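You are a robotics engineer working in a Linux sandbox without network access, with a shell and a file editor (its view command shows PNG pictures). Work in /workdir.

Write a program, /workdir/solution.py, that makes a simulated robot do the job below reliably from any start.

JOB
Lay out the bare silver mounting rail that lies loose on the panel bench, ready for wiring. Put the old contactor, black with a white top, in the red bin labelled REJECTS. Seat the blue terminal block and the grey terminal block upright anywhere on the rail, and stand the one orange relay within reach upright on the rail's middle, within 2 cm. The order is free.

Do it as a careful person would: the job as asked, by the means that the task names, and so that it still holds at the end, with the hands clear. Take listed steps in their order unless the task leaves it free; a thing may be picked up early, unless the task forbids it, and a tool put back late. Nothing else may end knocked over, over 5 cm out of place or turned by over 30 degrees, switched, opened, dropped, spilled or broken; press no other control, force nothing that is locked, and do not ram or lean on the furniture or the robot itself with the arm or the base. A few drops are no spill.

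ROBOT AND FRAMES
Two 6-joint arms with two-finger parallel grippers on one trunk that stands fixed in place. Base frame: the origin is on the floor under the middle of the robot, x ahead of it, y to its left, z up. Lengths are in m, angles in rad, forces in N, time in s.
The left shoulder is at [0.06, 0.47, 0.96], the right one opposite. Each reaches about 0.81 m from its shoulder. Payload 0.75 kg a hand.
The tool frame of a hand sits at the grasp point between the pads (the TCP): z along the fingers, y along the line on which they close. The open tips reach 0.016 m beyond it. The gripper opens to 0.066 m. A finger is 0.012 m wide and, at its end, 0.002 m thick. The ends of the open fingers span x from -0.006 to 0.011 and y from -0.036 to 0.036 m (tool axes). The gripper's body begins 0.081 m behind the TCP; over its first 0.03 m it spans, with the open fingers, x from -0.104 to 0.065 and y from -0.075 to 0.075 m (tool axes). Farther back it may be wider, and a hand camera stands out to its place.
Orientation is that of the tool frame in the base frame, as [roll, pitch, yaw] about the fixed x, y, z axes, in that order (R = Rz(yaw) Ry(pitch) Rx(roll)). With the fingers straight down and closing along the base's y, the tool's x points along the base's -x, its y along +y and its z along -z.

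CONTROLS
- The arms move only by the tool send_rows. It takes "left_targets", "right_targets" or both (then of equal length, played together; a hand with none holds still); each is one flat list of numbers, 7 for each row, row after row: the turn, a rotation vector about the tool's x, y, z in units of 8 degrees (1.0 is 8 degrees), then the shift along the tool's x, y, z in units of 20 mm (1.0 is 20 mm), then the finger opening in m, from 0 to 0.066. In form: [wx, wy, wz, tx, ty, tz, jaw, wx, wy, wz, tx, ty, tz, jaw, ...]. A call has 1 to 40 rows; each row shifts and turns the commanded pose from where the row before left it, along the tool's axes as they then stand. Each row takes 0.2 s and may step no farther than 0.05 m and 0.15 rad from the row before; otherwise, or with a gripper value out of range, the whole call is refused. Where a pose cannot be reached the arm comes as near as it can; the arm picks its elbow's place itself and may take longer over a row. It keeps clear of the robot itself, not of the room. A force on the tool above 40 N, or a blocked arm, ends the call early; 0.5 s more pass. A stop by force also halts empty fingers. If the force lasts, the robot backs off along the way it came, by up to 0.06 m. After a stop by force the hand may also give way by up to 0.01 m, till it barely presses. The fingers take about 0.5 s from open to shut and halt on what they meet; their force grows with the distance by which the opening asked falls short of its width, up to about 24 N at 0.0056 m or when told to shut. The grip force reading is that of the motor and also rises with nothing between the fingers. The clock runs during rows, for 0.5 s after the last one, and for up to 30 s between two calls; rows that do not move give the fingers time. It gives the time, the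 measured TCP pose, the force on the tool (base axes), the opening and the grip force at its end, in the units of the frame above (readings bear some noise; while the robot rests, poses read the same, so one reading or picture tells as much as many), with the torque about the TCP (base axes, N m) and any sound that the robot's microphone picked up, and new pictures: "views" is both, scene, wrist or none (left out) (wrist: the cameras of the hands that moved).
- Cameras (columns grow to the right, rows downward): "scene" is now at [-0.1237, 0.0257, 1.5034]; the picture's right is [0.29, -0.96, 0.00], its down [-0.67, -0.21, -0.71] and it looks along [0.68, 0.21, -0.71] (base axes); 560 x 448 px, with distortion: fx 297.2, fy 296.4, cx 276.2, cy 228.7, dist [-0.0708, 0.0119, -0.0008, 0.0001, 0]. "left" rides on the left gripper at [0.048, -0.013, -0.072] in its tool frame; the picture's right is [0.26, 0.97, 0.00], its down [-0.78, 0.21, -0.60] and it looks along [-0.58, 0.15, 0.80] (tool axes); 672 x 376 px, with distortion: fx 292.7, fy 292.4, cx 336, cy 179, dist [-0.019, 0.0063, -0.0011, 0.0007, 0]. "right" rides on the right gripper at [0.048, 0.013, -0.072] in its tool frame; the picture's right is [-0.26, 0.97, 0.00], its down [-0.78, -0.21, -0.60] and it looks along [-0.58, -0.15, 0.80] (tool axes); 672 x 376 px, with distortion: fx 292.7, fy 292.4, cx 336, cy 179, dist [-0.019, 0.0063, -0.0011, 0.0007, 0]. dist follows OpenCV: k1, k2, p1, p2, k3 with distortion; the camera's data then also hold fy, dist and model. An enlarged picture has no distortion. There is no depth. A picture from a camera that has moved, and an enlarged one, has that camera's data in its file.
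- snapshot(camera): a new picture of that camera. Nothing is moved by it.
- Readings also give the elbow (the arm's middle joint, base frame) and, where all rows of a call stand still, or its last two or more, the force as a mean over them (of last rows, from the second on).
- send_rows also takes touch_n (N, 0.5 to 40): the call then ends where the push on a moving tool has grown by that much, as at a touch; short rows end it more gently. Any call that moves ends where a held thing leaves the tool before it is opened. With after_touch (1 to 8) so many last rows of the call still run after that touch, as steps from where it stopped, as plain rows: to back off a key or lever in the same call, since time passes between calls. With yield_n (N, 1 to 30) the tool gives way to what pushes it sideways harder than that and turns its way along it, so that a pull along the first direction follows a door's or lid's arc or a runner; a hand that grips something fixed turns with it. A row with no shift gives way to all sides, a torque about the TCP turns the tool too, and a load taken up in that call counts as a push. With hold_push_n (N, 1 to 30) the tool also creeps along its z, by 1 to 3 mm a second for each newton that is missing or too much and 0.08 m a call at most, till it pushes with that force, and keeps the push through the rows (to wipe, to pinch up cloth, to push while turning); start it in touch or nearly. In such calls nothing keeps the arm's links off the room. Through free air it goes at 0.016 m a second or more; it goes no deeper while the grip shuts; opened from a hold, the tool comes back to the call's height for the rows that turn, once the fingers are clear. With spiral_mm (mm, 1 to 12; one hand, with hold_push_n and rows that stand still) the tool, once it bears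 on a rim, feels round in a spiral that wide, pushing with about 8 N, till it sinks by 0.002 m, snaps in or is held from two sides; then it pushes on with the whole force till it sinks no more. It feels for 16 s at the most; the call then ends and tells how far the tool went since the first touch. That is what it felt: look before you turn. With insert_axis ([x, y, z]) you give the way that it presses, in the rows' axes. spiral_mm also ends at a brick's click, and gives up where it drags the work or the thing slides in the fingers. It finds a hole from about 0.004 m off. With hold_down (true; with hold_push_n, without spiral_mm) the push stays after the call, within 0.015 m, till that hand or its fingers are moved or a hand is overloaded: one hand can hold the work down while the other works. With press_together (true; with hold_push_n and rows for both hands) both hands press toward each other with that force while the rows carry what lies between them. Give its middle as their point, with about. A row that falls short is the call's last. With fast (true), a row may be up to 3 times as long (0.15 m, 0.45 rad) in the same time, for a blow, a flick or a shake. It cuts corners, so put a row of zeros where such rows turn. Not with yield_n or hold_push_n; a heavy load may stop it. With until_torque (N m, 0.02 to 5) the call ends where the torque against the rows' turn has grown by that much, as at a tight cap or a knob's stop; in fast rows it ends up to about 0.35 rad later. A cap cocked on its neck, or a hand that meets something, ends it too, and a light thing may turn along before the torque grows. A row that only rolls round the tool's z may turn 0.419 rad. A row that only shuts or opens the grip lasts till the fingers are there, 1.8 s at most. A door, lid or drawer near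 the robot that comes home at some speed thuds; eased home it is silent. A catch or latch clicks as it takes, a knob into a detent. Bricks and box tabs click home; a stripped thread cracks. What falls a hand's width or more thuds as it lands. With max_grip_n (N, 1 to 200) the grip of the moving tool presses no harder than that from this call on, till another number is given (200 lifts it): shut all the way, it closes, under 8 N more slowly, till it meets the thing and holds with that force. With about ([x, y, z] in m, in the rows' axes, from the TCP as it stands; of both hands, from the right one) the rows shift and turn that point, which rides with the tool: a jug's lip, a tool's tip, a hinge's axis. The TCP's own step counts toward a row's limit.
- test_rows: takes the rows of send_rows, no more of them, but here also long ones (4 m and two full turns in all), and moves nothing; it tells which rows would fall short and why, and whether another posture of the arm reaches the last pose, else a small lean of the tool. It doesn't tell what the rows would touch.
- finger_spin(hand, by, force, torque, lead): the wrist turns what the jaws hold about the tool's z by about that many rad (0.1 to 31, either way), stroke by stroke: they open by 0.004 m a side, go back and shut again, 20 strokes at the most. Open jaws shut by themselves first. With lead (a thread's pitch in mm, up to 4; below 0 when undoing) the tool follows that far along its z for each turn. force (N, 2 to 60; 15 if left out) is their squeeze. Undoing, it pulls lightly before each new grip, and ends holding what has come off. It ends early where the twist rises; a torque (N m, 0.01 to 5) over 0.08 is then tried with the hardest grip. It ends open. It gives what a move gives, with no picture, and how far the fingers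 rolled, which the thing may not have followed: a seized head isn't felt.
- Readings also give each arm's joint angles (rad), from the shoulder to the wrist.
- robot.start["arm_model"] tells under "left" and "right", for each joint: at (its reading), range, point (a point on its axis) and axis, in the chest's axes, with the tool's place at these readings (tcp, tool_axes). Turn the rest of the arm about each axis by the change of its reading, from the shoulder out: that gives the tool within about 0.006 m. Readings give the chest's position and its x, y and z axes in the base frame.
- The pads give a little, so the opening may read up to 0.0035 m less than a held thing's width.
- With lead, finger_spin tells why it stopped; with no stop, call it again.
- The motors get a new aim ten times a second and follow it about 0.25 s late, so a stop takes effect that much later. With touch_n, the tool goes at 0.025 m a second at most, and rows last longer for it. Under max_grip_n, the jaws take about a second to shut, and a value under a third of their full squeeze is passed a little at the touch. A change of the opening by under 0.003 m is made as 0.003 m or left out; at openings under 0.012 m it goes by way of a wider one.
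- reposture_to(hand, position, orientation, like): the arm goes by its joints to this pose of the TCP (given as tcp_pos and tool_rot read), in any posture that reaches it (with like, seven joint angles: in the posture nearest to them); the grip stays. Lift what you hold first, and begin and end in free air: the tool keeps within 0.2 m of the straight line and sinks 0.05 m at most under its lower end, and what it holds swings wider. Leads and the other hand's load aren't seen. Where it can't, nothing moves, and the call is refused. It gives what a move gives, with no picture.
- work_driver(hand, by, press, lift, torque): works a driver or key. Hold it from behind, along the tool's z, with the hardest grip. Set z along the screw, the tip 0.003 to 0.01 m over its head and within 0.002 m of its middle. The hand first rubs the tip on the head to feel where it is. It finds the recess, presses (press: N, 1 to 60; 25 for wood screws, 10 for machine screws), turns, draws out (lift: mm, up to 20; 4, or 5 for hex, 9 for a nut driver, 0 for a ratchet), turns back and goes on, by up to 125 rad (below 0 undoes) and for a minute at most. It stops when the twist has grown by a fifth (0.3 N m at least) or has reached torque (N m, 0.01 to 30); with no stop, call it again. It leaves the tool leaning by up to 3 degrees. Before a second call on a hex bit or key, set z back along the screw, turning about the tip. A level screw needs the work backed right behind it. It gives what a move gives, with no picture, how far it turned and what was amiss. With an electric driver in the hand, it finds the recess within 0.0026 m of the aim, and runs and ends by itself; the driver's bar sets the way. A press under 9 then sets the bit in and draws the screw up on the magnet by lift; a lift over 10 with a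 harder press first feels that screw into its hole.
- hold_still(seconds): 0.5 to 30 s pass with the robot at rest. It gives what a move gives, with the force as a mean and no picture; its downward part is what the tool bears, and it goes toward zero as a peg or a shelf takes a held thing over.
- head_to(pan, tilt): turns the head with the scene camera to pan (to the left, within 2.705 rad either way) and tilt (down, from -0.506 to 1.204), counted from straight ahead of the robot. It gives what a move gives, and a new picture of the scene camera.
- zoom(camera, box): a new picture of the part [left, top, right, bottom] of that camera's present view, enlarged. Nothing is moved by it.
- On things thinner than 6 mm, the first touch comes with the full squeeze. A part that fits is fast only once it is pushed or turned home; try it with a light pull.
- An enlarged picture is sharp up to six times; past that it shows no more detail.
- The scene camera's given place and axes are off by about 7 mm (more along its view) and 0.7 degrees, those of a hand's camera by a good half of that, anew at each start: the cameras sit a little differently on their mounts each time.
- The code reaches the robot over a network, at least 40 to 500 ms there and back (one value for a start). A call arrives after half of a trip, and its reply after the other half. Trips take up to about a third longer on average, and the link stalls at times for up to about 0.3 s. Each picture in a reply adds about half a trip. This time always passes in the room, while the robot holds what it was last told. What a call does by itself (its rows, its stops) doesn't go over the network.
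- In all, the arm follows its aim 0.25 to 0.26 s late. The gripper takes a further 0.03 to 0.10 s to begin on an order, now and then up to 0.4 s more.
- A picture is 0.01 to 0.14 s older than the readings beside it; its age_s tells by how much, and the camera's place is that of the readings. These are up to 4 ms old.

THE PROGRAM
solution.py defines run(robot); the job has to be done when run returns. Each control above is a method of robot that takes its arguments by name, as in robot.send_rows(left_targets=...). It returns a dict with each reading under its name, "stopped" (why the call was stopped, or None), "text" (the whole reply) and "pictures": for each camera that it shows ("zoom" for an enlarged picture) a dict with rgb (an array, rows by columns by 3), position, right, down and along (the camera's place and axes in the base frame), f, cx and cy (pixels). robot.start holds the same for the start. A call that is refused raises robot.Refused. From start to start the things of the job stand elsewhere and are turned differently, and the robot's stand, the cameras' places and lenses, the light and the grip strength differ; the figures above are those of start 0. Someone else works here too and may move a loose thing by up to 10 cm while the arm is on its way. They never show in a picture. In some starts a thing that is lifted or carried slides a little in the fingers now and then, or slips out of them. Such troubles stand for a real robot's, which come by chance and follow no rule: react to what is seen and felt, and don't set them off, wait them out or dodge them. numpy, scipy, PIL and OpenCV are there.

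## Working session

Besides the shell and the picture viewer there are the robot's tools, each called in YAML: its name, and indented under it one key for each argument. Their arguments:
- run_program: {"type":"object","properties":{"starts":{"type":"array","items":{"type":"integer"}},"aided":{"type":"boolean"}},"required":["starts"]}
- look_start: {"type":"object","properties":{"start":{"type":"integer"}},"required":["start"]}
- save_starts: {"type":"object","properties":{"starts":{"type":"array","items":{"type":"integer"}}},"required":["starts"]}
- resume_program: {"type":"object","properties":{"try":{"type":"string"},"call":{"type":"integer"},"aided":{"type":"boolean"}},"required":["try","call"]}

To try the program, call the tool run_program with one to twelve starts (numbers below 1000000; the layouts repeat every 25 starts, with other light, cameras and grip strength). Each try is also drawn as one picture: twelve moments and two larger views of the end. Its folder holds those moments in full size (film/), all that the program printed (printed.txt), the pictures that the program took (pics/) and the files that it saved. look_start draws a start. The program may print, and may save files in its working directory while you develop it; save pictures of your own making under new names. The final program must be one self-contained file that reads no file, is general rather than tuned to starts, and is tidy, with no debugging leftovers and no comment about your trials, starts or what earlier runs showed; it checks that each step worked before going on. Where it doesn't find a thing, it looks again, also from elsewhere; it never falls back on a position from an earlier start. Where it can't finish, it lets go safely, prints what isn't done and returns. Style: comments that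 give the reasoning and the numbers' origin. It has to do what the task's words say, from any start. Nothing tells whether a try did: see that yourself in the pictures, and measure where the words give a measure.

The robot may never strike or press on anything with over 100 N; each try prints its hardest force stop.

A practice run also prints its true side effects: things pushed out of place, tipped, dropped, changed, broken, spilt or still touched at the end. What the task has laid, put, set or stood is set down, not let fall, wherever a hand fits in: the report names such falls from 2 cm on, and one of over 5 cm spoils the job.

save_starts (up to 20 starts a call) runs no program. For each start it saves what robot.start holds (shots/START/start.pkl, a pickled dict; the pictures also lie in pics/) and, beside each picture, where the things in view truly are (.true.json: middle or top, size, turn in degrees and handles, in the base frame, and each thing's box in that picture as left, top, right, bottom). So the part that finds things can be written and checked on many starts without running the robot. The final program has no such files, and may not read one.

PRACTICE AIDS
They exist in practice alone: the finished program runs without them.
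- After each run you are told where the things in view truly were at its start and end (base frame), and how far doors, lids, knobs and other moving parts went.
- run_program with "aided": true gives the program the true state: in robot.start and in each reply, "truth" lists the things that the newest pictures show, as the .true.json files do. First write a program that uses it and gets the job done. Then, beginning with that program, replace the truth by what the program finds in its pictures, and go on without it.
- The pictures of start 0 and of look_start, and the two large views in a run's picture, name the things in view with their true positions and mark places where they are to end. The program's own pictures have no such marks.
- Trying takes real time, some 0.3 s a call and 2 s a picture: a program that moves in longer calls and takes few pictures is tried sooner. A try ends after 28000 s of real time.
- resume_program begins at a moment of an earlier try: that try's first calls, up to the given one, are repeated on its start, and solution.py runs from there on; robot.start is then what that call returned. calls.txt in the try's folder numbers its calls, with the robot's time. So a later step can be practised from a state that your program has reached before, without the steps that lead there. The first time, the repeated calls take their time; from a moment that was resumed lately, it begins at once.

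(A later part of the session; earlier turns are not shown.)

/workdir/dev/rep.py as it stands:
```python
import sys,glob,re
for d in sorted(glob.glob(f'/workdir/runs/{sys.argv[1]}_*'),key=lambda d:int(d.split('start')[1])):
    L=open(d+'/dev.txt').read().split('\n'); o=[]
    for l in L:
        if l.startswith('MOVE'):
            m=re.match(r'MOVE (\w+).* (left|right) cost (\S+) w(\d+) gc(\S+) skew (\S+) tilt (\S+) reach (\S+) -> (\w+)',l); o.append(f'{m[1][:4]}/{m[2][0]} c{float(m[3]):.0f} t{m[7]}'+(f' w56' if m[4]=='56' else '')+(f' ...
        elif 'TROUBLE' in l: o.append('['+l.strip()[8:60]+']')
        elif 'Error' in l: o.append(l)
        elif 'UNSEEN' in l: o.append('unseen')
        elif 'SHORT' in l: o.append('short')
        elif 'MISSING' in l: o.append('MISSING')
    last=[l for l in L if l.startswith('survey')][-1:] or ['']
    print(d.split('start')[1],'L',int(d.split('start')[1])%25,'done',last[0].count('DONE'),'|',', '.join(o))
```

run_program:
  starts: [265,205,211,212,213,214,217,218,221,222,223,224]

```text
start 265: the program ran to its end; ended at 909 s after 195 calls; force stops 0; side effects: none; picture: runs/026_start265/film.png
truly, at the start (base frame, m): contactor middle [0.608, -0.075, 0.9], turned -107.0 degrees; terminal block middle [0.44, 0.147, 0.882], turned 116.0 degrees; mounting rail middle [0.453, 0.018, 0.864], turned 155.0 degrees; terminal block middle [0.641, 0.12, 0.882], turned 88.0 degrees; relay middle [0.553, -0.139, 0.887], turned -53.0 degrees
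truly, at the end (base frame, m): contactor middle [0.797, 0.395, 0.903], turned 164.0 degrees; terminal block middle [0.389, 0.046, 0.889], turned 64.0 degrees; mounting rail middle [0.453, 0.018, 0.864], turned 155.0 degrees; terminal block middle [0.518, -0.01, 0.889], turned 66.0 degrees; relay middle [0.454, 0.019, 0.895], turned -24.0 degrees
truly, parts that move: top panel bench drawer slides from 0 (shut) to 540 (open) mm: 0 at the start, 0 to 0 on the way, 0 at the end; marker printer print button slides from 0 (shut) to 4 (open) mm: -0 at the start, -0 to -0 on the way, -0 at the end; marker printer power switch turns from 0 (shut) to 50 (open) degrees: -0 at the start, -0 to -0 on the way, -0 at the end; second panel bench drawer slides from 0 (shut) to 540 (open) mm: 0 at the start, 0 to 0 on the way, 0 at the end
Done: the contactor is in the bin, and the relay and both blocks stand on the rail.

start 205: the program ran to its end; ended at 625 s after 161 calls; force stops 0; side effects: none; picture: runs/026_start205/film.png
truly, at the start (base frame, m): contactor middle [0.344, -0.022, 0.9], turned -61.0 degrees; terminal block middle [0.369, 0.129, 0.882], turned -117.0 degrees; mounting rail middle [0.472, -0.006, 0.864], turned 42.0 degrees; terminal block middle [0.582, -0.021, 0.882], turned -26.0 degrees; relay middle [0.526, -0.143, 0.887], turned -174.0 degrees; picking bin middle [0.573, 0.261, 0.895], turned 37.0 degrees
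truly, at the end (base frame, m): contactor middle [0.585, 0.263, 0.903], turned -24.0 degrees; terminal block middle [0.422, -0.054, 0.889], turned -48.0 degrees; mounting rail middle [0.473, -0.006, 0.864], turned 42.0 degrees; terminal block middle [0.529, 0.038, 0.889], turned -49.0 degrees; relay middle [0.473, -0.003, 0.895], turned -138.0 degrees
truly, parts that move: top panel bench drawer slides from 0 (shut) to 540 (open) mm: 0 at the start, 0 to 0 on the way, 0 at the end; marker printer power switch turns from 0 (shut) to 50 (open) degrees: -0 at the start, -0 to -0 on the way, -0 at the end; marker printer print button slides from 0 (shut) to 4 (open) mm: -0 at the start, -0 to -0 on the way, -0 at the end; second panel bench drawer slides from 0 (shut) to 540 (open) mm: 0 at the start, 0 to 0 on the way, 0 at the end
Trying again, as the bin is not where it was.
Done: the contactor is in the bin, and the relay and both blocks stand on the rail.

start 211: the program ran to its end; ended at 867 s after 183 calls; force stops 0; side effects: none; picture: runs/026_start211/film.png
truly, at the start (base frame, m): contactor middle [0.399, -0.082, 0.9], turned 9.0 degrees; rejects bin top [0.636, 0.279, 0.863], turned -35.0 degrees; terminal block middle [0.356, -0.002, 0.882], turned -138.0 degrees; mounting rail middle [0.339, 0.049, 0.864], turned 51.0 degrees; terminal block middle [0.608, -0.03, 0.882], turned 173.0 degrees; relay middle [0.583, -0.218, 0.887], turned 115.0 degrees
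truly, at the end (base frame, m): contactor middle [0.627, 0.264, 0.903], turned 56.0 degrees; terminal block middle [0.387, 0.102, 0.889], turned -39.0 degrees; mounting rail middle [0.34, 0.049, 0.864], turned 51.0 degrees; terminal block middle [0.292, -0.012, 0.889], turned -39.0 degrees; relay middle [0.338, 0.049, 0.895], turned 141.0 degrees
truly, parts that move: top panel bench drawer slides from 0 (shut) to 540 (open) mm: 0 at the start, 0 to 0 on the way, 0 at the end; marker printer print button slides from 0 (shut) to 4 (open) mm: -0 at the start, -0 to -0 on the way, -0 at the end; marker printer power switch turns from 0 (shut) to 50 (open) degrees: -0 at the start, -0 to -0 on the way, -0 at the end; second panel bench drawer slides from 0 (shut) to 540 (open) mm: 0 at the start, 0 to 0 on the way, 0 at the end
Looking again, as the grey block is farther than it seemed.
Done: the contactor is in the bin, and the relay and both blocks stand on the rail.

start 212: the program ran to its end; ended at 431 s after 132 calls; force stops 0; side effects: none; picture: runs/026_start212/film.png
truly, at the start (base frame, m): contactor middle [0.52, 0.302, 0.9], turned 3.0 degrees; rejects bin top [0.347, 0.533, 0.863], turned -108.0 degrees; terminal block middle [0.317, 0.191, 0.882], turned -169.0 degrees; mounting rail middle [0.39, 0.272, 0.864], turned -90.0 degrees; terminal block middle [0.548, 0.414, 0.882], turned -40.0 degrees; relay middle [0.609, 0.322, 0.887], turned -102.0 degrees; picking bin middle [0.348, 0.532, 0.895], turned -108.0 degrees
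truly, at the end (base frame, m): contactor middle [0.348, 0.528, 0.903], turned 101.0 degrees; terminal block middle [0.389, 0.201, 0.889], turned 180.0 degrees; mounting rail middle [0.39, 0.272, 0.864], turned -90.0 degrees; terminal block middle [0.391, 0.343, 0.889], turned 0.0 degrees; relay middle [0.39, 0.272, 0.895], turned 180.0 degrees; picking bin middle [0.348, 0.532, 0.895], turned -108.0 degrees; insulated screwdriver middle [0.55, 0.741, 0.874], turned -90.0 degrees
truly, parts that move: marker printer print button slides from 0 (shut) to 4 (open) mm: -0 at the start, -0 to -0 on the way, -0 at the end; top panel bench drawer slides from 0 (shut) to 540 (open) mm: 0 at the start, 0 to 0 on the way, 0 at the end; marker printer power switch turns from 0 (shut) to 50 (open) degrees: -0 at the start, -0 to -0 on the way, -0 at the end; second panel bench drawer slides from 0 (shut) to 540 (open) mm: 0 at the start, 0 to 0 on the way, 0 at the end
Looking again, as the relay is not where it was.
Done: the contactor is in the bin, and the relay and both blocks stand on the rail.

start 213: the program ran to its end; ended at 701 s after 170 calls; force stops 0; side effects: none; picture: runs/026_start213/film.png
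truly, at the start (base frame, m): contactor middle [0.424, -0.146, 0.9], turned 154.0 degrees; terminal block middle [0.374, 0.023, 0.882], turned -93.0 degrees; mounting rail middle [0.433, -0.037, 0.864], turned -135.0 degrees; terminal block middle [0.58, -0.091, 0.882], turned -34.0 degrees; relay middle [0.525, -0.11, 0.887], turned 36.0 degrees; picking bin middle [0.584, 0.225, 0.895], turned 45.0 degrees
truly, at the end (base frame, m): contactor middle [0.569, 0.239, 0.903], turned -134.0 degrees; rejects bin top [0.585, 0.224, 0.863], turned 45.0 degrees; terminal block middle [0.485, 0.011, 0.889], turned -45.0 degrees; mounting rail middle [0.434, -0.037, 0.864], turned -135.0 degrees; terminal block middle [0.385, -0.087, 0.889], turned -45.0 degrees; relay middle [0.435, -0.035, 0.895], turned 45.0 degrees
truly, parts that move: top panel bench drawer slides from 0 (shut) to 540 (open) mm: 0 at the start, 0 to 0 on the way, 0 at the end; marker printer print button slides from 0 (shut) to 4 (open) mm: -0 at the start, -0 to -0 on the way, -0 at the end; marker printer power switch turns from 0 (shut) to 50 (open) degrees: -0 at the start, -0 to -0 on the way, -0 at the end; second panel bench drawer slides from 0 (shut) to 540 (open) mm: 0 at the start, 0 to 0 on the way, 0 at the end
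Looking again, as the contactor is not where it was.
Done: the contactor is in the bin, and the relay and both blocks stand on the rail.

start 214: the program ran to its end; ended at 675 s after 151 calls; force stops 0; side effects: none; picture: runs/026_start214/film.png
truly, at the start (base frame, m): contactor middle [0.353, -0.084, 0.9], turned 76.0 degrees; rejects bin top [0.671, 0.136, 0.863], turned 61.0 degrees; terminal block middle [0.388, 0.156, 0.882], turned -130.0 degrees; mounting rail middle [0.462, 0.012, 0.864], turned 128.0 degrees; terminal block middle [0.581, 0.017, 0.882], turned 28.0 degrees; relay middle [0.542, -0.119, 0.887], turned -115.0 degrees
truly, at the end (base frame, m): contactor middle [0.647, 0.145, 0.903], turned 164.0 degrees; terminal block middle [0.42, 0.066, 0.889], turned -141.0 degrees; mounting rail middle [0.462, 0.012, 0.864], turned 128.0 degrees; terminal block middle [0.507, -0.042, 0.889], turned 39.0 degrees; relay middle [0.463, 0.012, 0.895], turned -142.0 degrees
truly, parts that move: top panel bench drawer slides from 0 (shut) to 540 (open) mm: 0 at the start, 0 to 0 on the way, 0 at the end; marker printer print button slides from 0 (shut) to 4 (open) mm: -0 at the start, -0 to -0 on the way, -0 at the end; marker printer power switch turns from 0 (shut) to 50 (open) degrees: -0 at the start, -0 to -0 on the way, -0 at the end; second panel bench drawer slides from 0 (shut) to 540 (open) mm: 0 at the start, 0 to 0 on the way, 0 at the end
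Looking again, as the grey block is farther than it seemed.
Done: the contactor is in the bin, and the relay and both blocks stand on the rail.

start 217: the program ran to its end; ended at 689 s after 161 calls; force stops 0; side effects: none; picture: runs/026_start217/film.png
truly, at the start (base frame, m): contactor middle [0.499, -0.059, 0.9], turned -41.0 degrees; rejects bin top [0.653, 0.189, 0.863], turned -76.0 degrees; terminal block middle [0.496, 0.121, 0.882], turned -52.0 degrees; mounting rail middle [0.479, 0.013, 0.864], turned -136.0 degrees; terminal block middle [0.629, -0.047, 0.882], turned -61.0 degrees; relay middle [0.71, -0.148, 0.887], turned -162.0 degrees; picking bin middle [0.654, 0.189, 0.895], turned -76.0 degrees
truly, at the end (base frame, m): contactor middle [0.634, 0.183, 0.903], turned 13.0 degrees; terminal block middle [0.431, -0.037, 0.889], turned -46.0 degrees; mounting rail middle [0.48, 0.013, 0.864], turned -136.0 degrees; terminal block middle [0.515, 0.047, 0.889], turned -46.0 degrees; relay middle [0.476, 0.012, 0.895], turned -136.0 degrees
truly, parts that move: top panel bench drawer slides from 0 (shut) to 540 (open) mm: 0 at the start, 0 to 0 on the way, 0 at the end; second panel bench drawer slides from 0 (shut) to 540 (open) mm: 0 at the start, 0 to 0 on the way, 0 at the end; marker printer power switch turns from 0 (shut) to 50 (open) degrees: -0 at the start, -0 to -0 on the way, -0 at the end; marker printer print button slides from 0 (shut) to 4 (open) mm: -0 at the start, -0 to -0 on the way, -0 at the end
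Done: the contactor is in the bin, and the relay and both blocks stand on the rail.

start 218: the program ran to its end; ended at 732 s after 204 calls; force stops 0; side effects: none; picture: runs/026_start218/film.png
truly, at the start (base frame, m): contactor middle [0.442, -0.168, 0.9], turned 49.0 degrees; rejects bin top [0.578, 0.185, 0.863], turned -46.0 degrees; terminal block middle [0.475, 0.068, 0.882], turned 30.0 degrees; mounting rail middle [0.334, -0.034, 0.864], turned -22.0 degrees; terminal block middle [0.587, -0.249, 0.882], turned -38.0 degrees; relay middle [0.644, -0.179, 0.887], turned 33.0 degrees; picking bin middle [0.578, 0.185, 0.895], turned -46.0 degrees
truly, at the end (base frame, m): contactor middle [0.567, 0.173, 0.903], turned -137.0 degrees; terminal block middle [0.404, -0.053, 0.889], turned 70.0 degrees; mounting rail middle [0.335, -0.032, 0.864], turned -22.0 degrees; terminal block middle [0.271, 0.0, 0.889], turned 67.0 degrees; relay middle [0.335, -0.033, 0.895], turned 68.0 degrees
truly, parts that move: top panel bench drawer slides from 0 (shut) to 540 (open) mm: 0 at the start, 0 to 0 on the way, 0 at the end; marker printer print button slides from 0 (shut) to 4 (open) mm: -0 at the start, -0 to -0 on the way, -0 at the end; marker printer power switch turns from 0 (shut) to 50 (open) degrees: -0 at the start, -0 to -0 on the way, -0 at the end; second panel bench drawer slides from 0 (shut) to 540 (open) mm: 0 at the start, 0 to 0 on the way, 0 at the end
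Trying again, as the grey block could not be lined up.
Done: the contactor is in the bin, and the relay and both blocks stand on the rail.

start 221: the program ran to its end; ended at 843 s after 198 calls; force stops 0; side effects: none; picture: runs/026_start221/film.png
truly, at the start (base frame, m): contactor middle [0.468, 0.002, 0.9], turned 94.0 degrees; terminal block middle [0.358, 0.033, 0.882], turned -35.0 degrees; mounting rail middle [0.486, 0.165, 0.864], turned -28.0 degrees; terminal block middle [0.665, 0.062, 0.882], turned -43.0 degrees; relay middle [0.62, -0.134, 0.887], turned -76.0 degrees
truly, at the end (base frame, m): contactor middle [0.679, 0.336, 0.903], turned 142.0 degrees; terminal block middle [0.423, 0.195, 0.889], turned -118.0 degrees; mounting rail middle [0.487, 0.164, 0.864], turned -28.0 degrees; terminal block middle [0.53, 0.142, 0.889], turned -118.0 degrees; relay middle [0.488, 0.164, 0.895], turned -27.0 degrees
truly, parts that move: top panel bench drawer slides from 0 (shut) to 540 (open) mm: 0 at the start, 0 to 0 on the way, 0 at the end; marker printer print button slides from 0 (shut) to 4 (open) mm: -0 at the start, -0 to -0 on the way, -0 at the end; marker printer power switch turns from 0 (shut) to 50 (open) degrees: -0 at the start, -0 to -0 on the way, -0 at the end; second panel bench drawer slides from 0 (shut) to 540 (open) mm: 0 at the start, 0 to 0 on the way, 0 at the end
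Trying again, as the grey block has slid too far in the fingers.
Done: the contactor is in the bin, and the relay and both blocks stand on the rail.

start 222: the program ran to its end; ended at 657 s after 171 calls; force stops 0; side effects: none; picture: runs/026_start222/film.png
truly, at the start (base frame, m): contactor middle [0.5, -0.035, 0.9], turned -152.0 degrees; rejects bin top [0.705, 0.298, 0.863], turned -72.0 degrees; terminal block middle [0.395, 0.08, 0.882], turned 158.0 degrees; mounting rail middle [0.442, 0.032, 0.864], turned -135.0 degrees; terminal block middle [0.62, -0.153, 0.882], turned 150.0 degrees; relay middle [0.541, -0.233, 0.887], turned 112.0 degrees
truly, at the end (base frame, m): contactor middle [0.699, 0.302, 0.903], turned 16.0 degrees; rejects bin top [0.705, 0.298, 0.863], turned -72.0 degrees; terminal block middle [0.49, 0.08, 0.889], turned 133.0 degrees; mounting rail middle [0.442, 0.032, 0.864], turned -135.0 degrees; terminal block middle [0.394, -0.015, 0.889], turned 135.0 degrees; relay middle [0.437, 0.026, 0.895], turned 136.0 degrees
truly, parts that move: top panel bench drawer slides from 0 (shut) to 540 (open) mm: 0 at the start, 0 to 0 on the way, 0 at the end; second panel bench drawer slides from 0 (shut) to 540 (open) mm: 0 at the start, 0 to 0 on the way, 0 at the end; marker printer print button slides from 0 (shut) to 4 (open) mm: -0 at the start, -0 to -0 on the way, -0 at the end; marker printer power switch turns from 0 (shut) to 50 (open) degrees: -0 at the start, -0 to -0 on the way, -0 at the end
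Looking again, as the relay is not where it was.
Done: the contactor is in the bin, and the relay and both blocks stand on the rail.

start 223: the program ran to its end; ended at 490 s after 137 calls; force stops 0; side effects: none; picture: runs/026_start223/film.png
truly, at the start (base frame, m): contactor middle [0.385, -0.021, 0.9], turned 104.0 degrees; rejects bin top [0.616, 0.115, 0.863], turned 47.0 degrees; terminal block middle [0.248, -0.016, 0.882], turned -65.0 degrees; mounting rail middle [0.462, 0.03, 0.864], turned -37.0 degrees; terminal block middle [0.411, -0.111, 0.882], turned -79.0 degrees; relay middle [0.555, -0.177, 0.887], turned -84.0 degrees; picking bin middle [0.615, 0.116, 0.895], turned 47.0 degrees
truly, at the end (base frame, m): contactor middle [0.612, 0.119, 0.903], turned 138.0 degrees; terminal block middle [0.406, 0.072, 0.889], turned -128.0 degrees; mounting rail middle [0.463, 0.03, 0.864], turned -37.0 degrees; terminal block middle [0.519, -0.011, 0.889], turned -126.0 degrees; relay middle [0.464, 0.032, 0.895], turned -36.0 degrees
truly, parts that move: top panel bench drawer slides from 0 (shut) to 540 (open) mm: 0 at the start, 0 to 0 on the way, 0 at the end; marker printer print button slides from 0 (shut) to 4 (open) mm: -0 at the start, -0 to -0 on the way, -0 at the end; marker printer power switch turns from 0 (shut) to 50 (open) degrees: -0 at the start, -0 to -0 on the way, -0 at the end; second panel bench drawer slides from 0 (shut) to 540 (open) mm: 0 at the start, 0 to 0 on the way, 0 at the end
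Done: the contactor is in the bin, and the relay and both blocks stand on the rail.

start 224: the program ran to its end; ended at 714 s after 191 calls; force stops 0; side effects: none; picture: runs/026_start224/film.png
truly, at the start (base frame, m): contactor middle [0.441, -0.175, 0.9], turned 116.0 degrees; rejects bin top [0.463, 0.129, 0.863], turned 57.0 degrees; terminal block middle [0.409, -0.029, 0.882], turned -8.0 degrees; mounting rail middle [0.46, -0.064, 0.864], turned -135.0 degrees; terminal block middle [0.601, -0.112, 0.882], turned -27.0 degrees; relay middle [0.52, -0.19, 0.887], turned -38.0 degrees; picking bin middle [0.462, 0.129, 0.895], turned 57.0 degrees
truly, at the end (base frame, m): contactor middle [0.454, 0.111, 0.903], turned 42.0 degrees; terminal block middle [0.411, -0.113, 0.889], turned -45.0 degrees; mounting rail middle [0.46, -0.063, 0.864], turned -135.0 degrees; terminal block middle [0.496, -0.027, 0.889], turned -46.0 degrees; relay middle [0.46, -0.065, 0.895], turned -45.0 degrees
truly, parts that move: top panel bench drawer slides from 0 (shut) to 540 (open) mm: 0 at the start, 0 to 0 on the way, 0 at the end; second panel bench drawer slides from 0 (shut) to 540 (open) mm: 0 at the start, 0 to 0 on the way, 0 at the end; marker printer print button slides from 0 (shut) to 4 (open) mm: -0 at the start, -0 to -0 on the way, -0 at the end; marker printer power switch turns from 0 (shut) to 50 (open) degrees: -0 at the start, -0 to -0 on the way, -0 at the end
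Trying again, as the rail is not where it was.
Done: the contactor is in the bin, and the relay and both blocks stand on the rail.
```

```bash
cd /workdir; cp -r src dev/src_v026; python3 dev/rep.py 026; ls -l --time-style=full-iso runs/026_*/dev.txt | awk '{print $7,$9}'; for d in runs/026_*; do echo "$d $(grep -c 'ANCHOR.*stopped' $d/dev.txt) maxF $(grep -o ' F[0-9]*' $d/dev.txt | tr -d ' F' | sort -n | tail -1) release: $(grep -B1 '^  fingers [1-9]' $d/dev.txt | grep -o 'low.*' | tr '\n' ';')"; done
```

```text
205 L 5 done 4 | cont/l c6 t30, [set) the bin is not where it was], grey/l c15 t45, rela/r c3 t37, unseen, unseen, blue/l c3 t30
211 L 11 done 4 | cont/l c7 t-37, grey/l c25 t45 s-30, [take) the grey block is farther than it seemed], grey/r c26 t45 s30, blue/l c8 t23, rela/r c3 t22
212 L 12 done 4 | cont/l c2 t0, rela/l c2 t15, [take) the relay is not where it was], rela/l c2 t0, grey/l c1 t0, blue/l c1 t-8
213 L 13 done 4 | cont/r c25 t15>spot, [take) the contactor is not where it was], cont/r c26 t-15>spot, cont/l c4 t22, rela/r c1 t23, grey/r c10 t30 w56, blue/l c3 t30
214 L 14 done 4 | cont/l c19 t52, blue/l c4 t-15, grey/r c12 t37, [take) the grey block is farther than it seemed], rela/r c3 t30, grey/r c26 t38 s15
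217 L 17 done 4 | cont/l c13 t53, unseen, grey/r c22 t45 w56, rela/r c12 t45, unseen, blue/l c3 t30
218 L 18 done 4 | cont/r c22 t38>spot, cont/l c4 t30, blue/r c6 t45, grey/r c4 t22, [set) the grey block could not be lined up], rela/r c4 t38
221 L 21 done 4 | cont/l c11 t-45, blue/l c2 t15, grey/l c22 t45, [set) the grey block has slid too far in the fingers], rela/r c19 t37>spot, rela/l c1 t8
222 L 22 done 4 | cont/l c28 t52, cont/l c11 t-38, blue/l c2 t23, rela/r c3 t30, [take) the relay is not where it was], rela/r c6 t30, grey/r c12 t38 w56
223 L 23 done 4 | cont/l c10 t-45, rela/r c4 t38, blue/l c3 t15, grey/r c4 t37
224 L 24 done 4 | MISSING, cont/r c17 t52, blue/r c3 t-22, rela/r c2 t15, grey/r c25 t30 w56, unseen, unseen, unseen, unseen, unseen, grey/r c18 t22 w56, [set) the rail is not where it was]
265 L 15 done 4 | blue/l c2 t15, grey/l c18 t37 w56, rela/r c2 t30, cont/r c73 t-60>spot, unseen, unseen, unseen, unseen, unseen, unseen, unseen, cont/l c30 t-53
14:34:12.665714139 runs/026_start205/dev.txt
14:47:28.764041217 runs/026_start211/dev.txt
14:26:10.874344060 runs/026_start212/dev.txt
14:39:34.157244452 runs/026_start213/dev.txt
14:37:52.570393762 runs/026_start214/dev.txt
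14:39:16.402012153 runs/026_start217/dev.txt
14:43:23.513504770 runs/026_start218/dev.txt
14:46:48.299512005 runs/026_start221/dev.txt
14:35:28.801626420 runs/026_start222/dev.txt
14:28:51.157009243 runs/026_start223/dev.txt
14:38:48.090718063 runs/026_start224/dev.txt
14:49:29.909752827 runs/026_start265/dev.txt
runs/026_start205 0 maxF 31 release: low 6.5 lean 1.1;low 8.4 lean 0.9;low 8.0 lean 0.8;low 8.0 lean 0.2;
runs/026_start211 0 maxF 40 release: low 1.8 lean 0.9;low 3.8 lean 0.4;low 7.9 lean 0.7;low 7.4 lean 0.7;
runs/026_start212 0 maxF 23 release: low 2.8 lean 0.5;low 7.0 lean 0.5;low 7.8 lean 0.6;low 5.3 lean 0.4;
runs/026_start213 0 maxF 20 release: low -0.0 lean 1.2;low 2.4 lean 0.5;low 7.8 lean 0.2;low 7.2 lean 0.5;low 7.6 lean 0.1;
runs/026_start214 0 maxF 27 release: low 0.4 lean 4.0;low 6.1 lean 0.4;low 8.4 lean 2.7;low 7.7 lean 1.3;
runs/026_start217 0 maxF 25 release: low 2.2 lean 1.3;low 7.4 lean 0.3;low 7.2 lean 4.2;low 8.1 lean 0.3;
runs/026_start218 0 maxF 24 release: low -0.9 lean 0.9;low 1.7 lean 2.8;low 8.3 lean 0.9;low 9.0 lean 3.1;low 8.6 lean 0.2;
runs/026_start221 0 maxF 34 release: low 2.9 lean 1.2;low 8.0 lean 0.2;low 6.4 lean 0.5;low -0.4 lean 1.0;low 7.9 lean 0.6;
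runs/026_start222 0 maxF 24 release: low -0.7 lean 3.5;low 7.3 lean 2.7;low 6.6 lean 0.5;low 7.2 lean 0.4;low 6.7 lean 0.6;
runs/026_start223 0 maxF 25 release: low 6.7 lean 2.2;low 7.9 lean 0.4;low 8.2 lean 0.3;low 7.8 lean 0.4;
runs/026_start224 0 maxF 20 release: low 1.1 lean 1.4;low 6.0 lean 0.4;low 6.9 lean 0.1;low 0.8 lean 1.0;low 7.6 lean 0.5;
runs/026_start265 0 maxF 32 release: low 8.7 lean 0.4;low 7.6 lean 0.3;low 6.7 lean 3.2;low -7.5 lean 0.2;low 8.9 lean 1.4;
```

View /workdir/runs/026_start265/film.png

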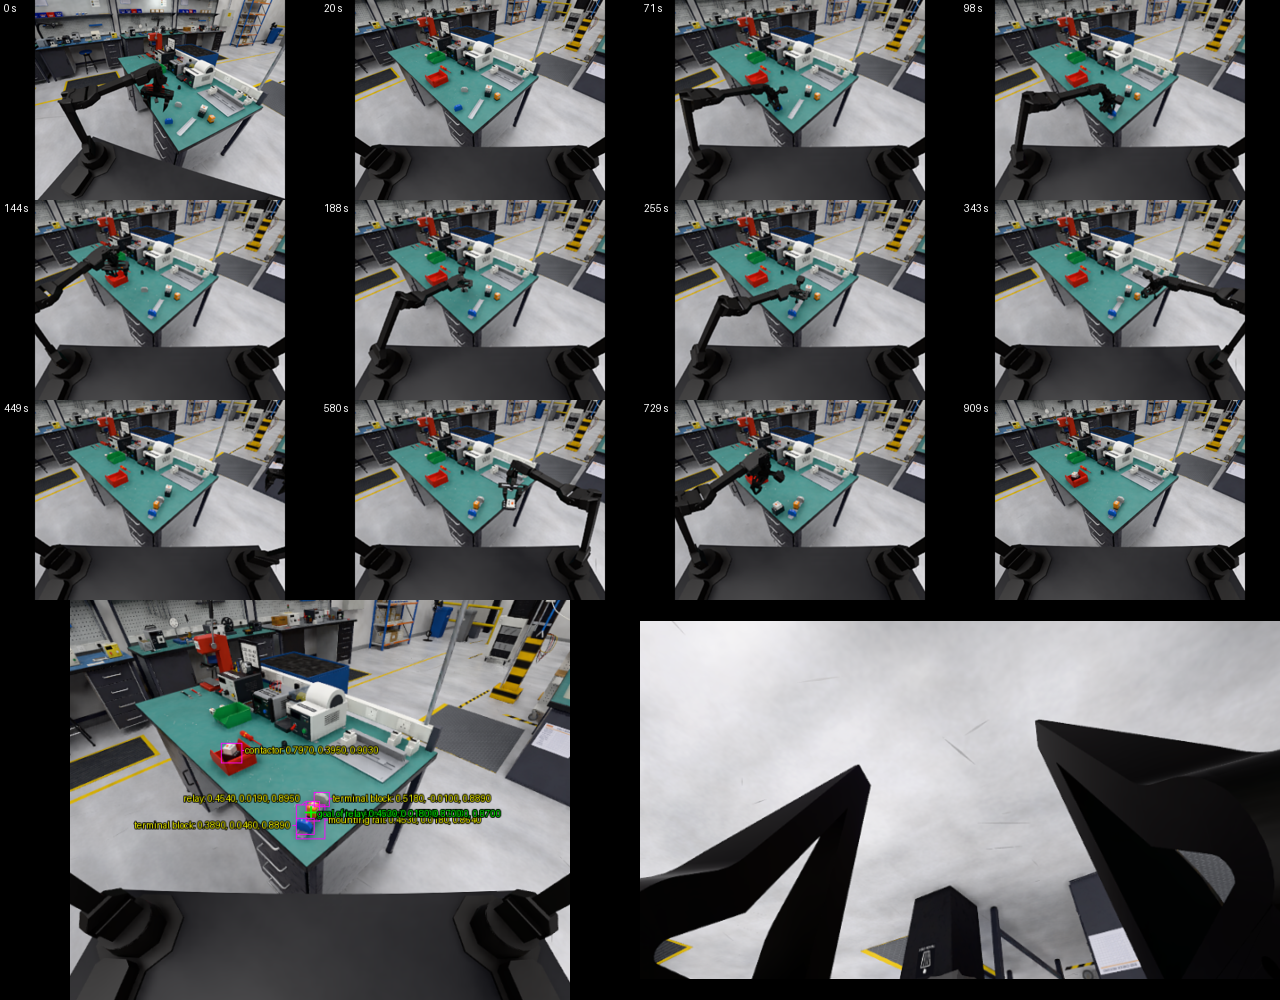

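```bash
cd /workdir; echo ==224; grep -v "^    go" runs/026_start224/dev.txt | cut -c1-210 | sed -n '3,12p;/MOVE grey/,$p' | head -70; echo ==205; sed -n '/ SET/,/survey/p' runs/026_start205/dev.txt | head -24 | cut -c1-210
```

```text
==224
calib left [ 2.1 -0.4 -2.5]
calib right [ 3.4  1.6 -1.3]
survey1 bin 0.98 480,122,0 y56 l0 | blue 0.90 427,-37,0 y174 l0 | cont 0.94 458,-185,0 y116 l0 | rail 0.99 477,-74,0 y45 l0 | grey 1.00 624,-124,-0 y151 l0 MISSING 13s
AROUND ['relay']
 still []
MOVE contactor right cost 17.4 w41 gc3 skew 0 tilt 52 reach 0.497 -> bin [471.5 108.3]
  look2 contactor far  dp [20.9 -9.7  1.5] dr [ 0.9  0.5 -0.5] bin0.98/120 cont0.90/141 rail0.68/29 grey0.95/73 rela0.95/127 fing0.91/108
  look3 contactor   dp [-1.2 -1.7 -0.1] dr [ 0.  -0.1 -0.1] bin0.95/110 cont0.82/172 rail1.00/52 grey0.38/22 rela0.90/90 fing0.95/108
  look4 contactor   dp [-0.4 -0.2  0.1] dr [-0.1  0.1 -0.1] bin0.94/116 cont0.77/194 rail1.00/51 rela0.89/62 fing0.95/108
  look5 contactor   dp [-0.   1.6 -0.7] dr [ 0.1  0.2 -0.1] bin0.98/44 cont0.76/285 rail1.00/34 rela0.89/56 fing0.95/90
MOVE grey block right cost 24.8 w56 gc7 skew 0 tilt 30 reach 0.575 -> rail [512.8 -38.8]
  look30 grey block far  dp [2.8 3.4 0.4] dr [1.2 0.2 0.8] bin1.00/42 rail1.00/96 grey1.00/72 rela0.89/55 fing0.99/108
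  look31 grey block   dp [-0.7 -0.6 -0.2] dr [-0.1  0.1  0.1] bin1.00/40 rail1.00/82 grey1.00/102 fing0.99/108
  look32 grey block   dp [-0.2 -0.1 -0.2] dr [-0.1 -0.1 -0. ] bin1.00/24 rail1.00/55 grey1.00/111 fing0.99/108
  look33 grey block   dp [-0.1 -0.2 -0. ] dr [-0.1 -0.1 -0. ] grey1.00/142 fing1.00/96
  fingers 0 -> 54.9
 SET cost 33.5 None [ 604. -208.]
  look34 None far UNSEEN dp [-0.  -0.2  0.1] dr [-0. -0. -0.] fing0.97/69 held0.91/143 dgrip [-0.   0.   0.1] [-0.1 -0.3 -0.1] low 50.9 lean 1.0
  look35 None far UNSEEN dp [0.2 0.2 0. ] dr [-0.  0.  0.] fing1.00/69 held0.92/143 dgrip [-0.1  0.   0.1] [-0.1 -0.5  0. ] low 21.3 lean 0.8
  look36 None  UNSEEN dp [ 0.1  0.2 -0. ] dr [ 0.1 -0.1 -0. ] fing1.00/69 held0.94/143 dgrip [ 0.1  0.  -0.1] [-0.1  0.3 -0.1] low 11.2 lean 0.3
  look37 None  UNSEEN dp [ 0.1  0.1 -0. ] dr [-0.  0.  0.] fing1.00/69 held0.95/143 dgrip [-0.1  0.  -0. ] [-0.1 -0.1 -0.1] low 1.0 lean 0.3
  look38 None  UNSEEN dp [0.1 0.1 0. ] dr [ 0.1 -0.1 -0.1] fing1.00/69 held0.95/142 dgrip [0.1 0.  0. ] [-0.   0.3  0.1] low 0.8 lean 1.0
  fingers 66 -> 65.8
survey39 bin 0.98 480,122,0 y56 l0 | rail 0.97 477,-74,0 y45 l0 | cont 0.73 471,103,3 y42 l0 DONE | blue 1.00 428,-123,7 y135 l0 DONE | rela 0.89 477,-75,7 y42 l0 DONE | grey 1.00 612,-207,0 y118 l0  11s
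MOVE grey block right cost 18.2 w56 gc7 skew 0 tilt 22 reach 0.535 -> rail [519.9 -31.8]
  look40 grey block far  dp [ 3.2 -2.  -1.3] dr [-0.   1.   0.4] rail1.00/47 grey1.00/72 fing1.00/108
  look41 grey block   dp [ 0.2  0.5 -0.5] dr [ 0.1 -0.5 -0. ] grey1.00/100 fing1.00/108
  look42 grey block   dp [-0.2 -0.1 -0.3] dr [-0.1 -0.2 -0. ] grey0.97/113 fing1.00/108
  look43 grey block   dp [-0.5  0.1 -0.1] dr [-0.2 -0.2 -0. ] grey0.99/142 fing1.00/98
  fingers 0 -> 54.9
 SET cost 11.2 rail [513.7 -38.9]
  look44 rail far  dp [-4.6 -3.1 -0.9] dr [0.4 0.2 0.2] bin0.98/137 rail0.99/77 cont0.55/33 rela0.61/45 fing1.00/70 held0.97/142 dgrip [ 0.1  0.1 -0.1] [-0.2  0.4 -0.1] low 88.8 lean 0.8
  look45 rail   dp [-2.5 -0.7  0.9] dr [-0.2 -0.6  0.1] bin0.76/175 rail1.00/49 rela0.77/111 fing1.00/70 held0.97/110 dgrip [-0.4 -0.   0.2] [-0.  -1.2 -0.2] low 31.3 lean 1.6
  look46 rail  FAIL dp [ 1.1  0.6 -1.1] dr [-0.2  0.1  0.1] bin0.52/125 rail0.02/19 rela0.84/149 fing0.99/51 held0.96/91 dgrip [-0.  -0.1  0. ] [0.1 0.4 0. ] low 14.2 lean 0.9
 TROUBLE(set) the rail is not where it was
 SET cost 11.8 rail [512.7 -38.9]
  look47 rail far  dp [ 1.9  0.9 -2. ] dr [ 0.   0.8 -0.2] bin1.00/140 rail0.99/86 cont0.83/54 rela0.85/40 fing0.99/70 held0.97/142 dgrip [ 0.2 -0.  -0.2] [-0.   0.8 -0. ] low 87.3 lean 1.6
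  look48 rail   dp [-2.3 -0.8  0.8] dr [-0.2 -0.5  0.1] bin0.77/176 rail1.00/49 rela0.77/112 fing1.00/70 held0.98/108 dgrip [-0.4 -0.   0.2] [ 0.  -1.2 -0.2] low 31.7 lean 1.6
  look49 rail   dp [ 0.8  0.6 -1.2] dr [-0.2 -0.3 -0. ] bin0.72/146 rail0.95/41 rela0.82/135 fing1.00/50 held0.98/97 dgrip [-0.1 -0.   0. ] [ 0.  -0.2 -0.1] low 16.3 lean 0.2
  look50 rail   dp [ 0.5 -0.3 -0.4] dr [0.1 0.5 0.2] bin0.72/112 rail1.00/18 rela0.78/152 fing1.00/42 held0.98/82 dgrip [ 0.1 -0.1 -0. ] [ 0.   0.3 -0. ] low 7.6 lean 0.5
  fingers 66 -> 65.8
survey51 bin 0.98 480,122,0 y56 l0 | rail 0.98 477,-74,0 y45 l0 | cont 0.74 471,103,3 y42 l0 DONE | blue 1.00 428,-123,7 y135 l0 DONE | rela 0.83 477,-75,7 y42 l0 DONE | grey 0.80 515,-37,8 y132 l0 DONE  14s
==205
 SET cost 2.3 bin [604. 268.]
    go 398mm miss [-0.2  0.3  2.5] 0.3deg d508 legs 5 F5 t=122 lead [  4 -10  -3] sh [-60 -10] 
  look6 bin far  dp [  7.  -10.5   6.7] dr [-0.3 -0.6  0. ] fing0.96/56 held0.90/243 dgrip [-0.4  0.3  0.3] [-0.3 -0.3 -0.1] low 111.4 lean 1.2
    go 95mm miss [ 0.5 -1.1  0.3] 0.1deg d503 legs 5 F4 t=129 lead [ -1 -12   0] sh [-60 -12] 
  look7 bin   dp [-0.8  0.4 -3.6] dr [ 0.1  0.4 -0. ] bin0.64/109 fing1.00/55 held0.89/244 dgrip [-0.1  0.1  0.2] [-0.1 -0.   0. ] low 23.3 lean 0.3
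    go 23mm miss [ 2.1 -1.   7.4] 1.2deg d496 legs 1 F12 t=133 lead [ 0 -2  3] sh [-60 -12] 
  look8 bin   dp [-1.2  0.5  0.3] dr [-0.   0.4  0.3] bin0.56/132 fing1.00/55 held0.90/244 dgrip [-0.1  0.1  0.1] [-0.1 -0.1 -0. ] low 7.4 lean 0.7
    go 10mm miss [ 1.8 -1.1  9.3] 1.0deg d495 legs 1 F16 t=136 lead [ 1 -2 10] sh [-60 -12] 
  look9 bin  FAIL dp [-0.4 -0.2  0.4] dr [-0.  -0.  -0.1] bin0.54/130 fing1.00/54 held0.90/244 dgrip [-0.   0.3 -0.1] [-0.3  0.   0.1] low 6.2 lean 1.8
 TROUBLE(set) the bin is not where it was
    go 378mm miss [-3.2  3.8 -4.2] 1.4deg d527 legs 11 F6 t=158 lead [  0  -8 -15] sh [-60  -8] 
 SET cost 2.3 bin [604.2 268.2]
    go 389mm miss [ 0.8  0.3 -0.6] 0.3deg d502 legs 5 F2 t=174 lead [ 1 -8 -7] sh [-60  -8] 
  look10 bin far  dp [ 5.  -0.5  1.8] dr [-0.  -0.  -0.2] bin0.92/24 grey1.00/20 fing1.00/53 held0.89/244 dgrip [ 0.1 -0.  -0.1] [0. 0. 0.] low 104.1 lean 0.3
    go 93mm miss [-0.8  1.7 -0.2] 0.3deg d498 legs 5 F5 t=182 lead [-3 -6 -8] sh [-60  -6] 
  look11 bin   dp [-1.   0.4 -3.6] dr [0.1 0.1 0. ] bin0.63/108 fing1.00/54 held0.89/244 dgrip [ 0.  -0.   0.1] [-0.   0.1  0. ] low 22.8 lean 0.6
    go 23mm miss [ 1.9 -0.7  6.5] 0.8deg d492 legs 1 F11 t=186 lead [-3  1 -2] sh [-60  -6] 
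  look12 bin   dp [-1.7  0.9  0.7] dr [-0.1  0.2  0.1] bin0.58/132 fing1.00/54 held0.90/244 dgrip [-0.2  0.2  0.2] [-0.1 -0.2 -0. ] low 7.2 lean 0.4
    go 10mm miss [ 2.6 -0.9  9.9] 1.1deg d491 legs 1 F11 t=190 lead [-3  4  3] sh [-60  -6] 
  look13 bin   dp [ 0.  -0.1 -0. ] dr [0.  0.3 0. ] bin0.56/132 fing1.00/54 held0.90/244 dgrip [ 0.  0. -0.] [-0.  0.  0.] low 6.5 lean 1.1
  fingers 66 -> 65.7
    go 53mm miss [ 2.9 -2.2  3.8] 0.9deg d496 legs 1 F9 t=197 lead [  3 -43  -9] sh [-43   2] 
    go 622mm miss [0.3 1.3 0.3] 0.3deg d489 legs 9 F15 t=212 lead [ 3 -2 -4] sh [-43  -2] 
survey14 bin 0.67 604,268,0 y38 l0 | blue 0.95 392,136,0 y65 l0 | rela 0.96 552,-142,-0 y3 l0 | rail 0.98 496,-3,0 y41 l0 | grey 1.00 613,-16,0 y155 l0 | cont 0.93 619,274,3 y156 l0 DONE  11s
```

```bash
cd /workdir; echo ==222; sed -n '5,32p' runs/026_start222/dev.txt | cut -c1-200; echo ==218;  sed -n '/MOVE grey/,/survey/p' runs/026_start218/dev.txt | sed -n '/ SET/,$p' | cut -c1-200 | head -60
```

```text
==222
    go 679mm miss [ 1.1 -1.2  2.6] 0.7deg d506 legs 9 F18 t=35 lead [-7 -2 -5] sh [-45  -2] 
calib right [ 9.1  0.1 -7.1]
survey1 bin 0.81 724,294,0 y108 l0 | blue 1.00 408,74,0 y157 l0 | cont 0.96 514,-43,0 y28 l0 | rela 1.00 553,-243,0 y21 l0 | rail 0.98 454,24,0 y44 l0 | grey 1.00 635,-163,0 y149 l0  11s
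MOVE contactor left cost 28.0 w44 gc2 skew 0 tilt 52 reach 0.533 -> bin [700.  302.9]
    go 799mm miss [-3.1 -0.7 -7.3] 1.1deg d461 legs 3 F6 t=80 lead [ 1 -4  1] sh [-45  -4] 
  look2 contactor far  dp [ 15.  -12.6   9.6] dr [-0.1  3.8  4.4] cont0.93/109 rela1.00/42 fing0.78/119
    go 35mm miss [3.6 0.7 1.8] 0.9deg d484 legs 2 F15 t=84 lead [ -1  -4 -15] sh [-45  -4] 
  look3 contactor   dp [-1.3  0.2 -1. ] dr [ 0.1  0.1 -0.2] cont0.74/122 rela0.89/37 fing0.76/119
    go 16mm miss [-0.6  0.  -0.7] 0.4deg d493 legs 1 F16 t=88 lead [ -2  -6 -13] sh [-45  -6] 
  look4 contactor   dp [-0.3  0.2 -1.3] dr [-0.3 -0.2  0. ] cont0.76/143 rela0.98/41 fing0.80/119
    go 29mm miss [ 0.4  1.  -0.9] 0.2deg d513 legs 1 F18 t=91 lead [ -3  -6 -15] sh [-45  -6] 
  look5 contactor   dp [-0.5  0.4 -3.8] dr [-0.8 -0.2  0.1] cont0.80/209 rela0.89/28 fing0.74/109
    go 5mm miss [1.6 0.2 0.5] 0.4deg d515 legs 1 F7 t=94 lead [ -4 -46 -13] sh [-46  -6] 
  look6 contactor   dp [-0.4 -0.5  0.1] dr [-0.3 -0.1 -0. ] cont0.71/201 rela0.96/25 fing0.79/110
  fingers 0 -> 44.8
    go 27mm miss [0.5 0.2 2.1] 0.4deg d513 legs 1 F24 t=99 lead [  3 -63  -4] sh [-63 -14] 
 SET cost 28.2 None [532. 188.]
    go 209mm miss [-0.6 -1.7  2.4] 1.0deg d390 legs 8 F4 t=117 lead [-2 -8 -1] sh [-63  -8] 
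  look7 None far  dp [  9.5 -10.   -4. ] dr [-1.8 -0.7 -2. ] bin0.69/54 fing0.60/58 held0.82/209 dgrip [-0.5  0.2  0.5] [-0.3 -0.6 -0.3] low 23.5 lean 3.0
    go 36mm miss [ 0.4  0.4 -1. ] 0.4deg d408 legs 3 F4 t=124 lead [  3 -12   3] sh [-63 -12] 
  look8 None   dp [ 0.3  0.3 -0.4] dr [ 0. -0.  0.] bin0.60/62 fing0.57/58 held0.79/209 dgrip [ 0.   0.1 -0. ] [-0.2  0.1 -0. ] low 22.6 lean 0.2
    go 11mm miss [-0.2 -0.2  0.5] 0.3deg d405 legs 1 F4 t=128 lead [ -2 -10  -1] sh [-63 -10] 
  look9 None   dp [-1.   0.7 -0.6] dr [-0.3 -0.1  0.1] bin0.77/52 fing0.67/58 held0.78/209 dgrip [ 0.  0. -0.] [-0. -0.  0.] low 11.7 lean 0.3
    go 15mm miss [ 1.5 -0.8  5.6] 1.0deg d404 legs 1 F6 t=132 lead [ 3 -3  0] sh [-63 -10] 
  look10 None   dp [-0.4  0.5 -0.4] dr [-0.1 -0.2  0.1] bin0.77/52 fing0.70/56 held0.88/215 dgrip [ 1.2  0.4 -2.1] [-0.2  2.8  0.4] low 1.1 lean 1.8
    go 9mm miss [2.5 0.  8.1] 0.6deg d399 legs 1 F10 t=135 lead [-8  5  4] sh [-63 -10] 
  look11 None   dp [ 0.4 -0.2 -0.9] dr [-0.1 -0.2  0. ] bin0.68/56 fing0.62/51 held0.80/230 dgrip [ 1.6  0.2 -3.3] [0.4 4.1 0.6] low -0.7 lean 3.5
  fingers 66 -> 65.9
==218
 SET cost 2.3 rail [274.7  -6.8]
    go 392mm miss [0.2 0.5 1.8] 0.7deg d449 legs 13 F8 t=490 lead [ 5 -3 -3] sh [-58  -3] 
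  look35 rail far  dp [4.2 0.3 0.4] dr [-0.3  0.3 -0.1] rail1.00/151 blue0.99/88 fing1.00/49 held0.81/115 dgrip [-0.7  0.2 -2.3] [ 0.8 -3.9 -0.8] low 55.9 lean 4.1
    go 33mm miss [-1.5 -1.6 -3.9] 0.2deg d468 legs 2 F19 t=494 lead [  2  -2 -28] sh [-58  -2] 
  look36 rail   dp [0.7 0.4 0.9] dr [-0.1  0.   0. ] rail0.99/163 blue0.97/66 fing0.93/54 held0.88/114 dgrip [ 1.  -0.3  1.7] [-0.4  3.8  0.7] low 24.6 lean 4.0
    go 7mm miss [-2.6 -0.5  6.8] 0.5deg d453 legs 1 F21 t=497 lead [  1 -43  -3] sh [-43  -2] 
    go 7mm miss [-0.8 -2.4 -2.4] 0.3deg d450 legs 1 F5 t=499 lead [ -1   1 -14] sh [-43   1] 
  look37 rail   dp [ 0.4  0.1 -0.7] dr [-0.   0.2  0. ] rail1.00/167 blue0.97/50 fing0.99/49 held0.81/113 dgrip [-0.6  0.3 -1.7] [ 0.3 -2.7 -0.7] low 17.0 lean 2.5
    go 4mm miss [1.4 1.1 0.7] 0.8deg d462 legs 1 F20 t=502 lead [  3   3 -32] sh [-43   3] 
  look38 rail   dp [0.2 0.3 0.3] dr [-0. -0.  0.] rail1.00/173 blue0.96/53 fing0.99/52 held0.77/111 dgrip [ 0.7 -0.   0.5] [-0.3  2.3  0.2] low 19.0 lean 1.6
    go 16mm miss [1.2 2.4 4.2] 0.2deg d454 legs 1 F19 t=507 lead [4 0 6] sh [-43   3] 
  look39 rail   dp [-0.4 -0.4  0.7] dr [ 0.6 -0.1  0. ] rail0.99/174 blue0.95/42 fing1.00/48 held0.79/113 dgrip [-0.8  0.2 -0.7] [ 0.3 -2.9 -0.4] low 8.6 lean 3.4
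    go 9mm miss [2.5 5.1 9.3] 1.7deg d464 legs 1 F18 t=511 lead [  4  13 -22] sh [-43   3] 
  look40 rail   dp [ 0.   0.3 -0.3] dr [-0.3 -0.   0. ] rail1.00/173 blue0.98/43 fing0.92/54 held0.87/110 dgrip [ 0.7 -0.3  2. ] [-0.5  4.   0.9] low 7.0 lean 2.6
    go 14mm miss [-1.   0.1  1.9] 0.3deg d452 legs 1 F21 t=515 lead [  2 -41  -9] sh [-41   3] 
  look41 rail   dp [ 0.4 -0.3 -0.5] dr [-0.   0.1  0. ] rail0.99/168 blue0.95/61 fing1.00/45 held0.75/122 dgrip [-0.6  0.3 -3.1] [ 1.  -4.5 -1.4] low 21.8 lean 4.5
    go 6mm miss [2.7 3.7 0.4] 0.6deg d471 legs 1 F20 t=519 lead [  2  -5 -20] sh [-41  -5] 
    go 5mm miss [ 1.  -0.3 -0.5] 0.4deg d468 legs 1 F22 t=521 lead [  5 -45  -2] sh [-45  -5] 
  look42 rail   dp [-0.4 -0.1  0.2] dr [-0.  -0.1 -0. ] rail1.00/174 blue0.98/49 fing0.92/54 held0.89/114 dgrip [ 1.1 -0.3  2.6] [-0.9  6.   1.4] low 13.4 lean 5.9
 TROUBLE(set) the grey block could not be lined up
    go 396mm miss [-2.8  1.4 -2.7] 0.7deg d547 legs 8 F5 t=538 lead [  0  -3 -12] sh [-45  -3] 
 SET cost 2.4 rail [275.1  -5.4]
    go 379mm miss [0.5 0.6 0.3] 0.8deg d445 legs 7 F8 t=557 lead [  2   0 -10] sh [-45   0] 
  look43 rail far  dp [-0.8  0.2 -1.8] dr [-0.2  0.3  0.1] rail1.00/137 blue0.98/90 fing1.00/51 held0.77/158 dgrip [ 0.2  0.2 -2.4] [ 0.7 -3.3 -0.5] low 52.1 lean 3.8
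    go 31mm miss [0.6 2.2 1.7] 0.5deg d471 legs 2 F20 t=561 lead [ -2   0 -25] sh [-45   0] 
  look44 rail   dp [0.4 0.2 0.6] dr [0. 0. 0.] rail1.00/164 blue0.99/73 fing0.99/41 held0.70/109 dgrip [-1.3  0.5 -1.3] [-0.2 -2.2 -1.4] low 34.1 lean 2.7
    go 16mm miss [ 0.4  0.4 -0.2] 0.6deg d474 legs 1 F18 t=565 lead [  0  -1 -24] sh [-45  -1] 
  look45 rail   dp [-0.1  0.1  0.5] dr [-0.  -0.1 -0. ] rail1.00/173 blue0.97/48 fing0.92/54 held0.88/114 dgrip [ 1.7 -0.6  3.2] [-0.7  7.1  2. ] low 12.7 lean 7.1
    go 5mm miss [ 0.9 -0.1  3.3] 0.4deg d448 legs 1 F21 t=569 lead [  3 -41  -4] sh [-41  -1] 
  look46 rail   dp [ 0.1  0.  -0.2] dr [0.2 0.1 0.1] rail0.99/172 blue0.98/64 fing0.98/52 held0.83/122 dgrip [-0.  -0.1 -0.8] [ 0.7 -2.8 -0.3] low 21.8 lean 3.0
    go 4mm miss [1.5 1.6 0.5] 0.6deg d458 legs 1 F20 t=572 lead [  3  -3 -23] sh [-41  -3] 
  look47 rail   dp [-0.1  0.1  0.2] dr [-0. -0. -0.] rail0.99/173 blue0.94/60 fing0.99/49 held0.72/127 dgrip [ 0.5  0.2 -1.7] [ 0.6 -0.6 -0.7] low 20.8 lean 1.5
    go 17mm miss [-1.3 -0.3  6. ] 0.5deg d457 legs 1 F11 t=577 lead [-3 12 -8] sh [-41  -3] 
  look48 rail   dp [-0.1 -0.1  0.5] dr [ 0. -0. -0.] rail0.99/170 blue0.99/38 fing1.00/40 held0.77/107 dgrip [-1.8  0.7 -0.5] [-0.7 -3.3 -0.9] low 10.2 lean 3.9
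    go 11mm miss [ 0.3  4.1 11.1] 1.8deg d468 legs 1 F19 t=581 lead [  2  16 -20] sh [-41  -3] 
  look49 rail   dp [-1.6 -1.8  1.7] dr [ 0.8 -0.2 -0.1] rail1.00/173 blue0.90/42 fing0.93/54 held0.91/111 dgrip [ 0.8 -0.8  3.5] [-0.5  5.3  1.8] low 9.0 lean 3.1
  fingers 39 -> 38.9
    go 54mm miss [0.6 0.2 1.5] 0.5deg d475 legs 1 F10 t=587 lead [ -2 -41 -19] sh [-41  -3] 
    go 786mm miss [ 0.4 -1.5  0.5] 0.7deg d506 legs 9 F19 t=606 lead [  2  -8 -11] sh [-41  -8] 
survey50 bin 0.89 583,182,-0 y-47 l0 | rela 0.78 643,-180,-0 y32 l0 | rail 0.96 340,-31,-0 y157 l0 | cont 0.97 571,170,3 y-137 l0 DONE | blue 1.00 407,-53,8 y69 l0 DONE | grey 0.88 276,1,7 y-114 l0 DO
```

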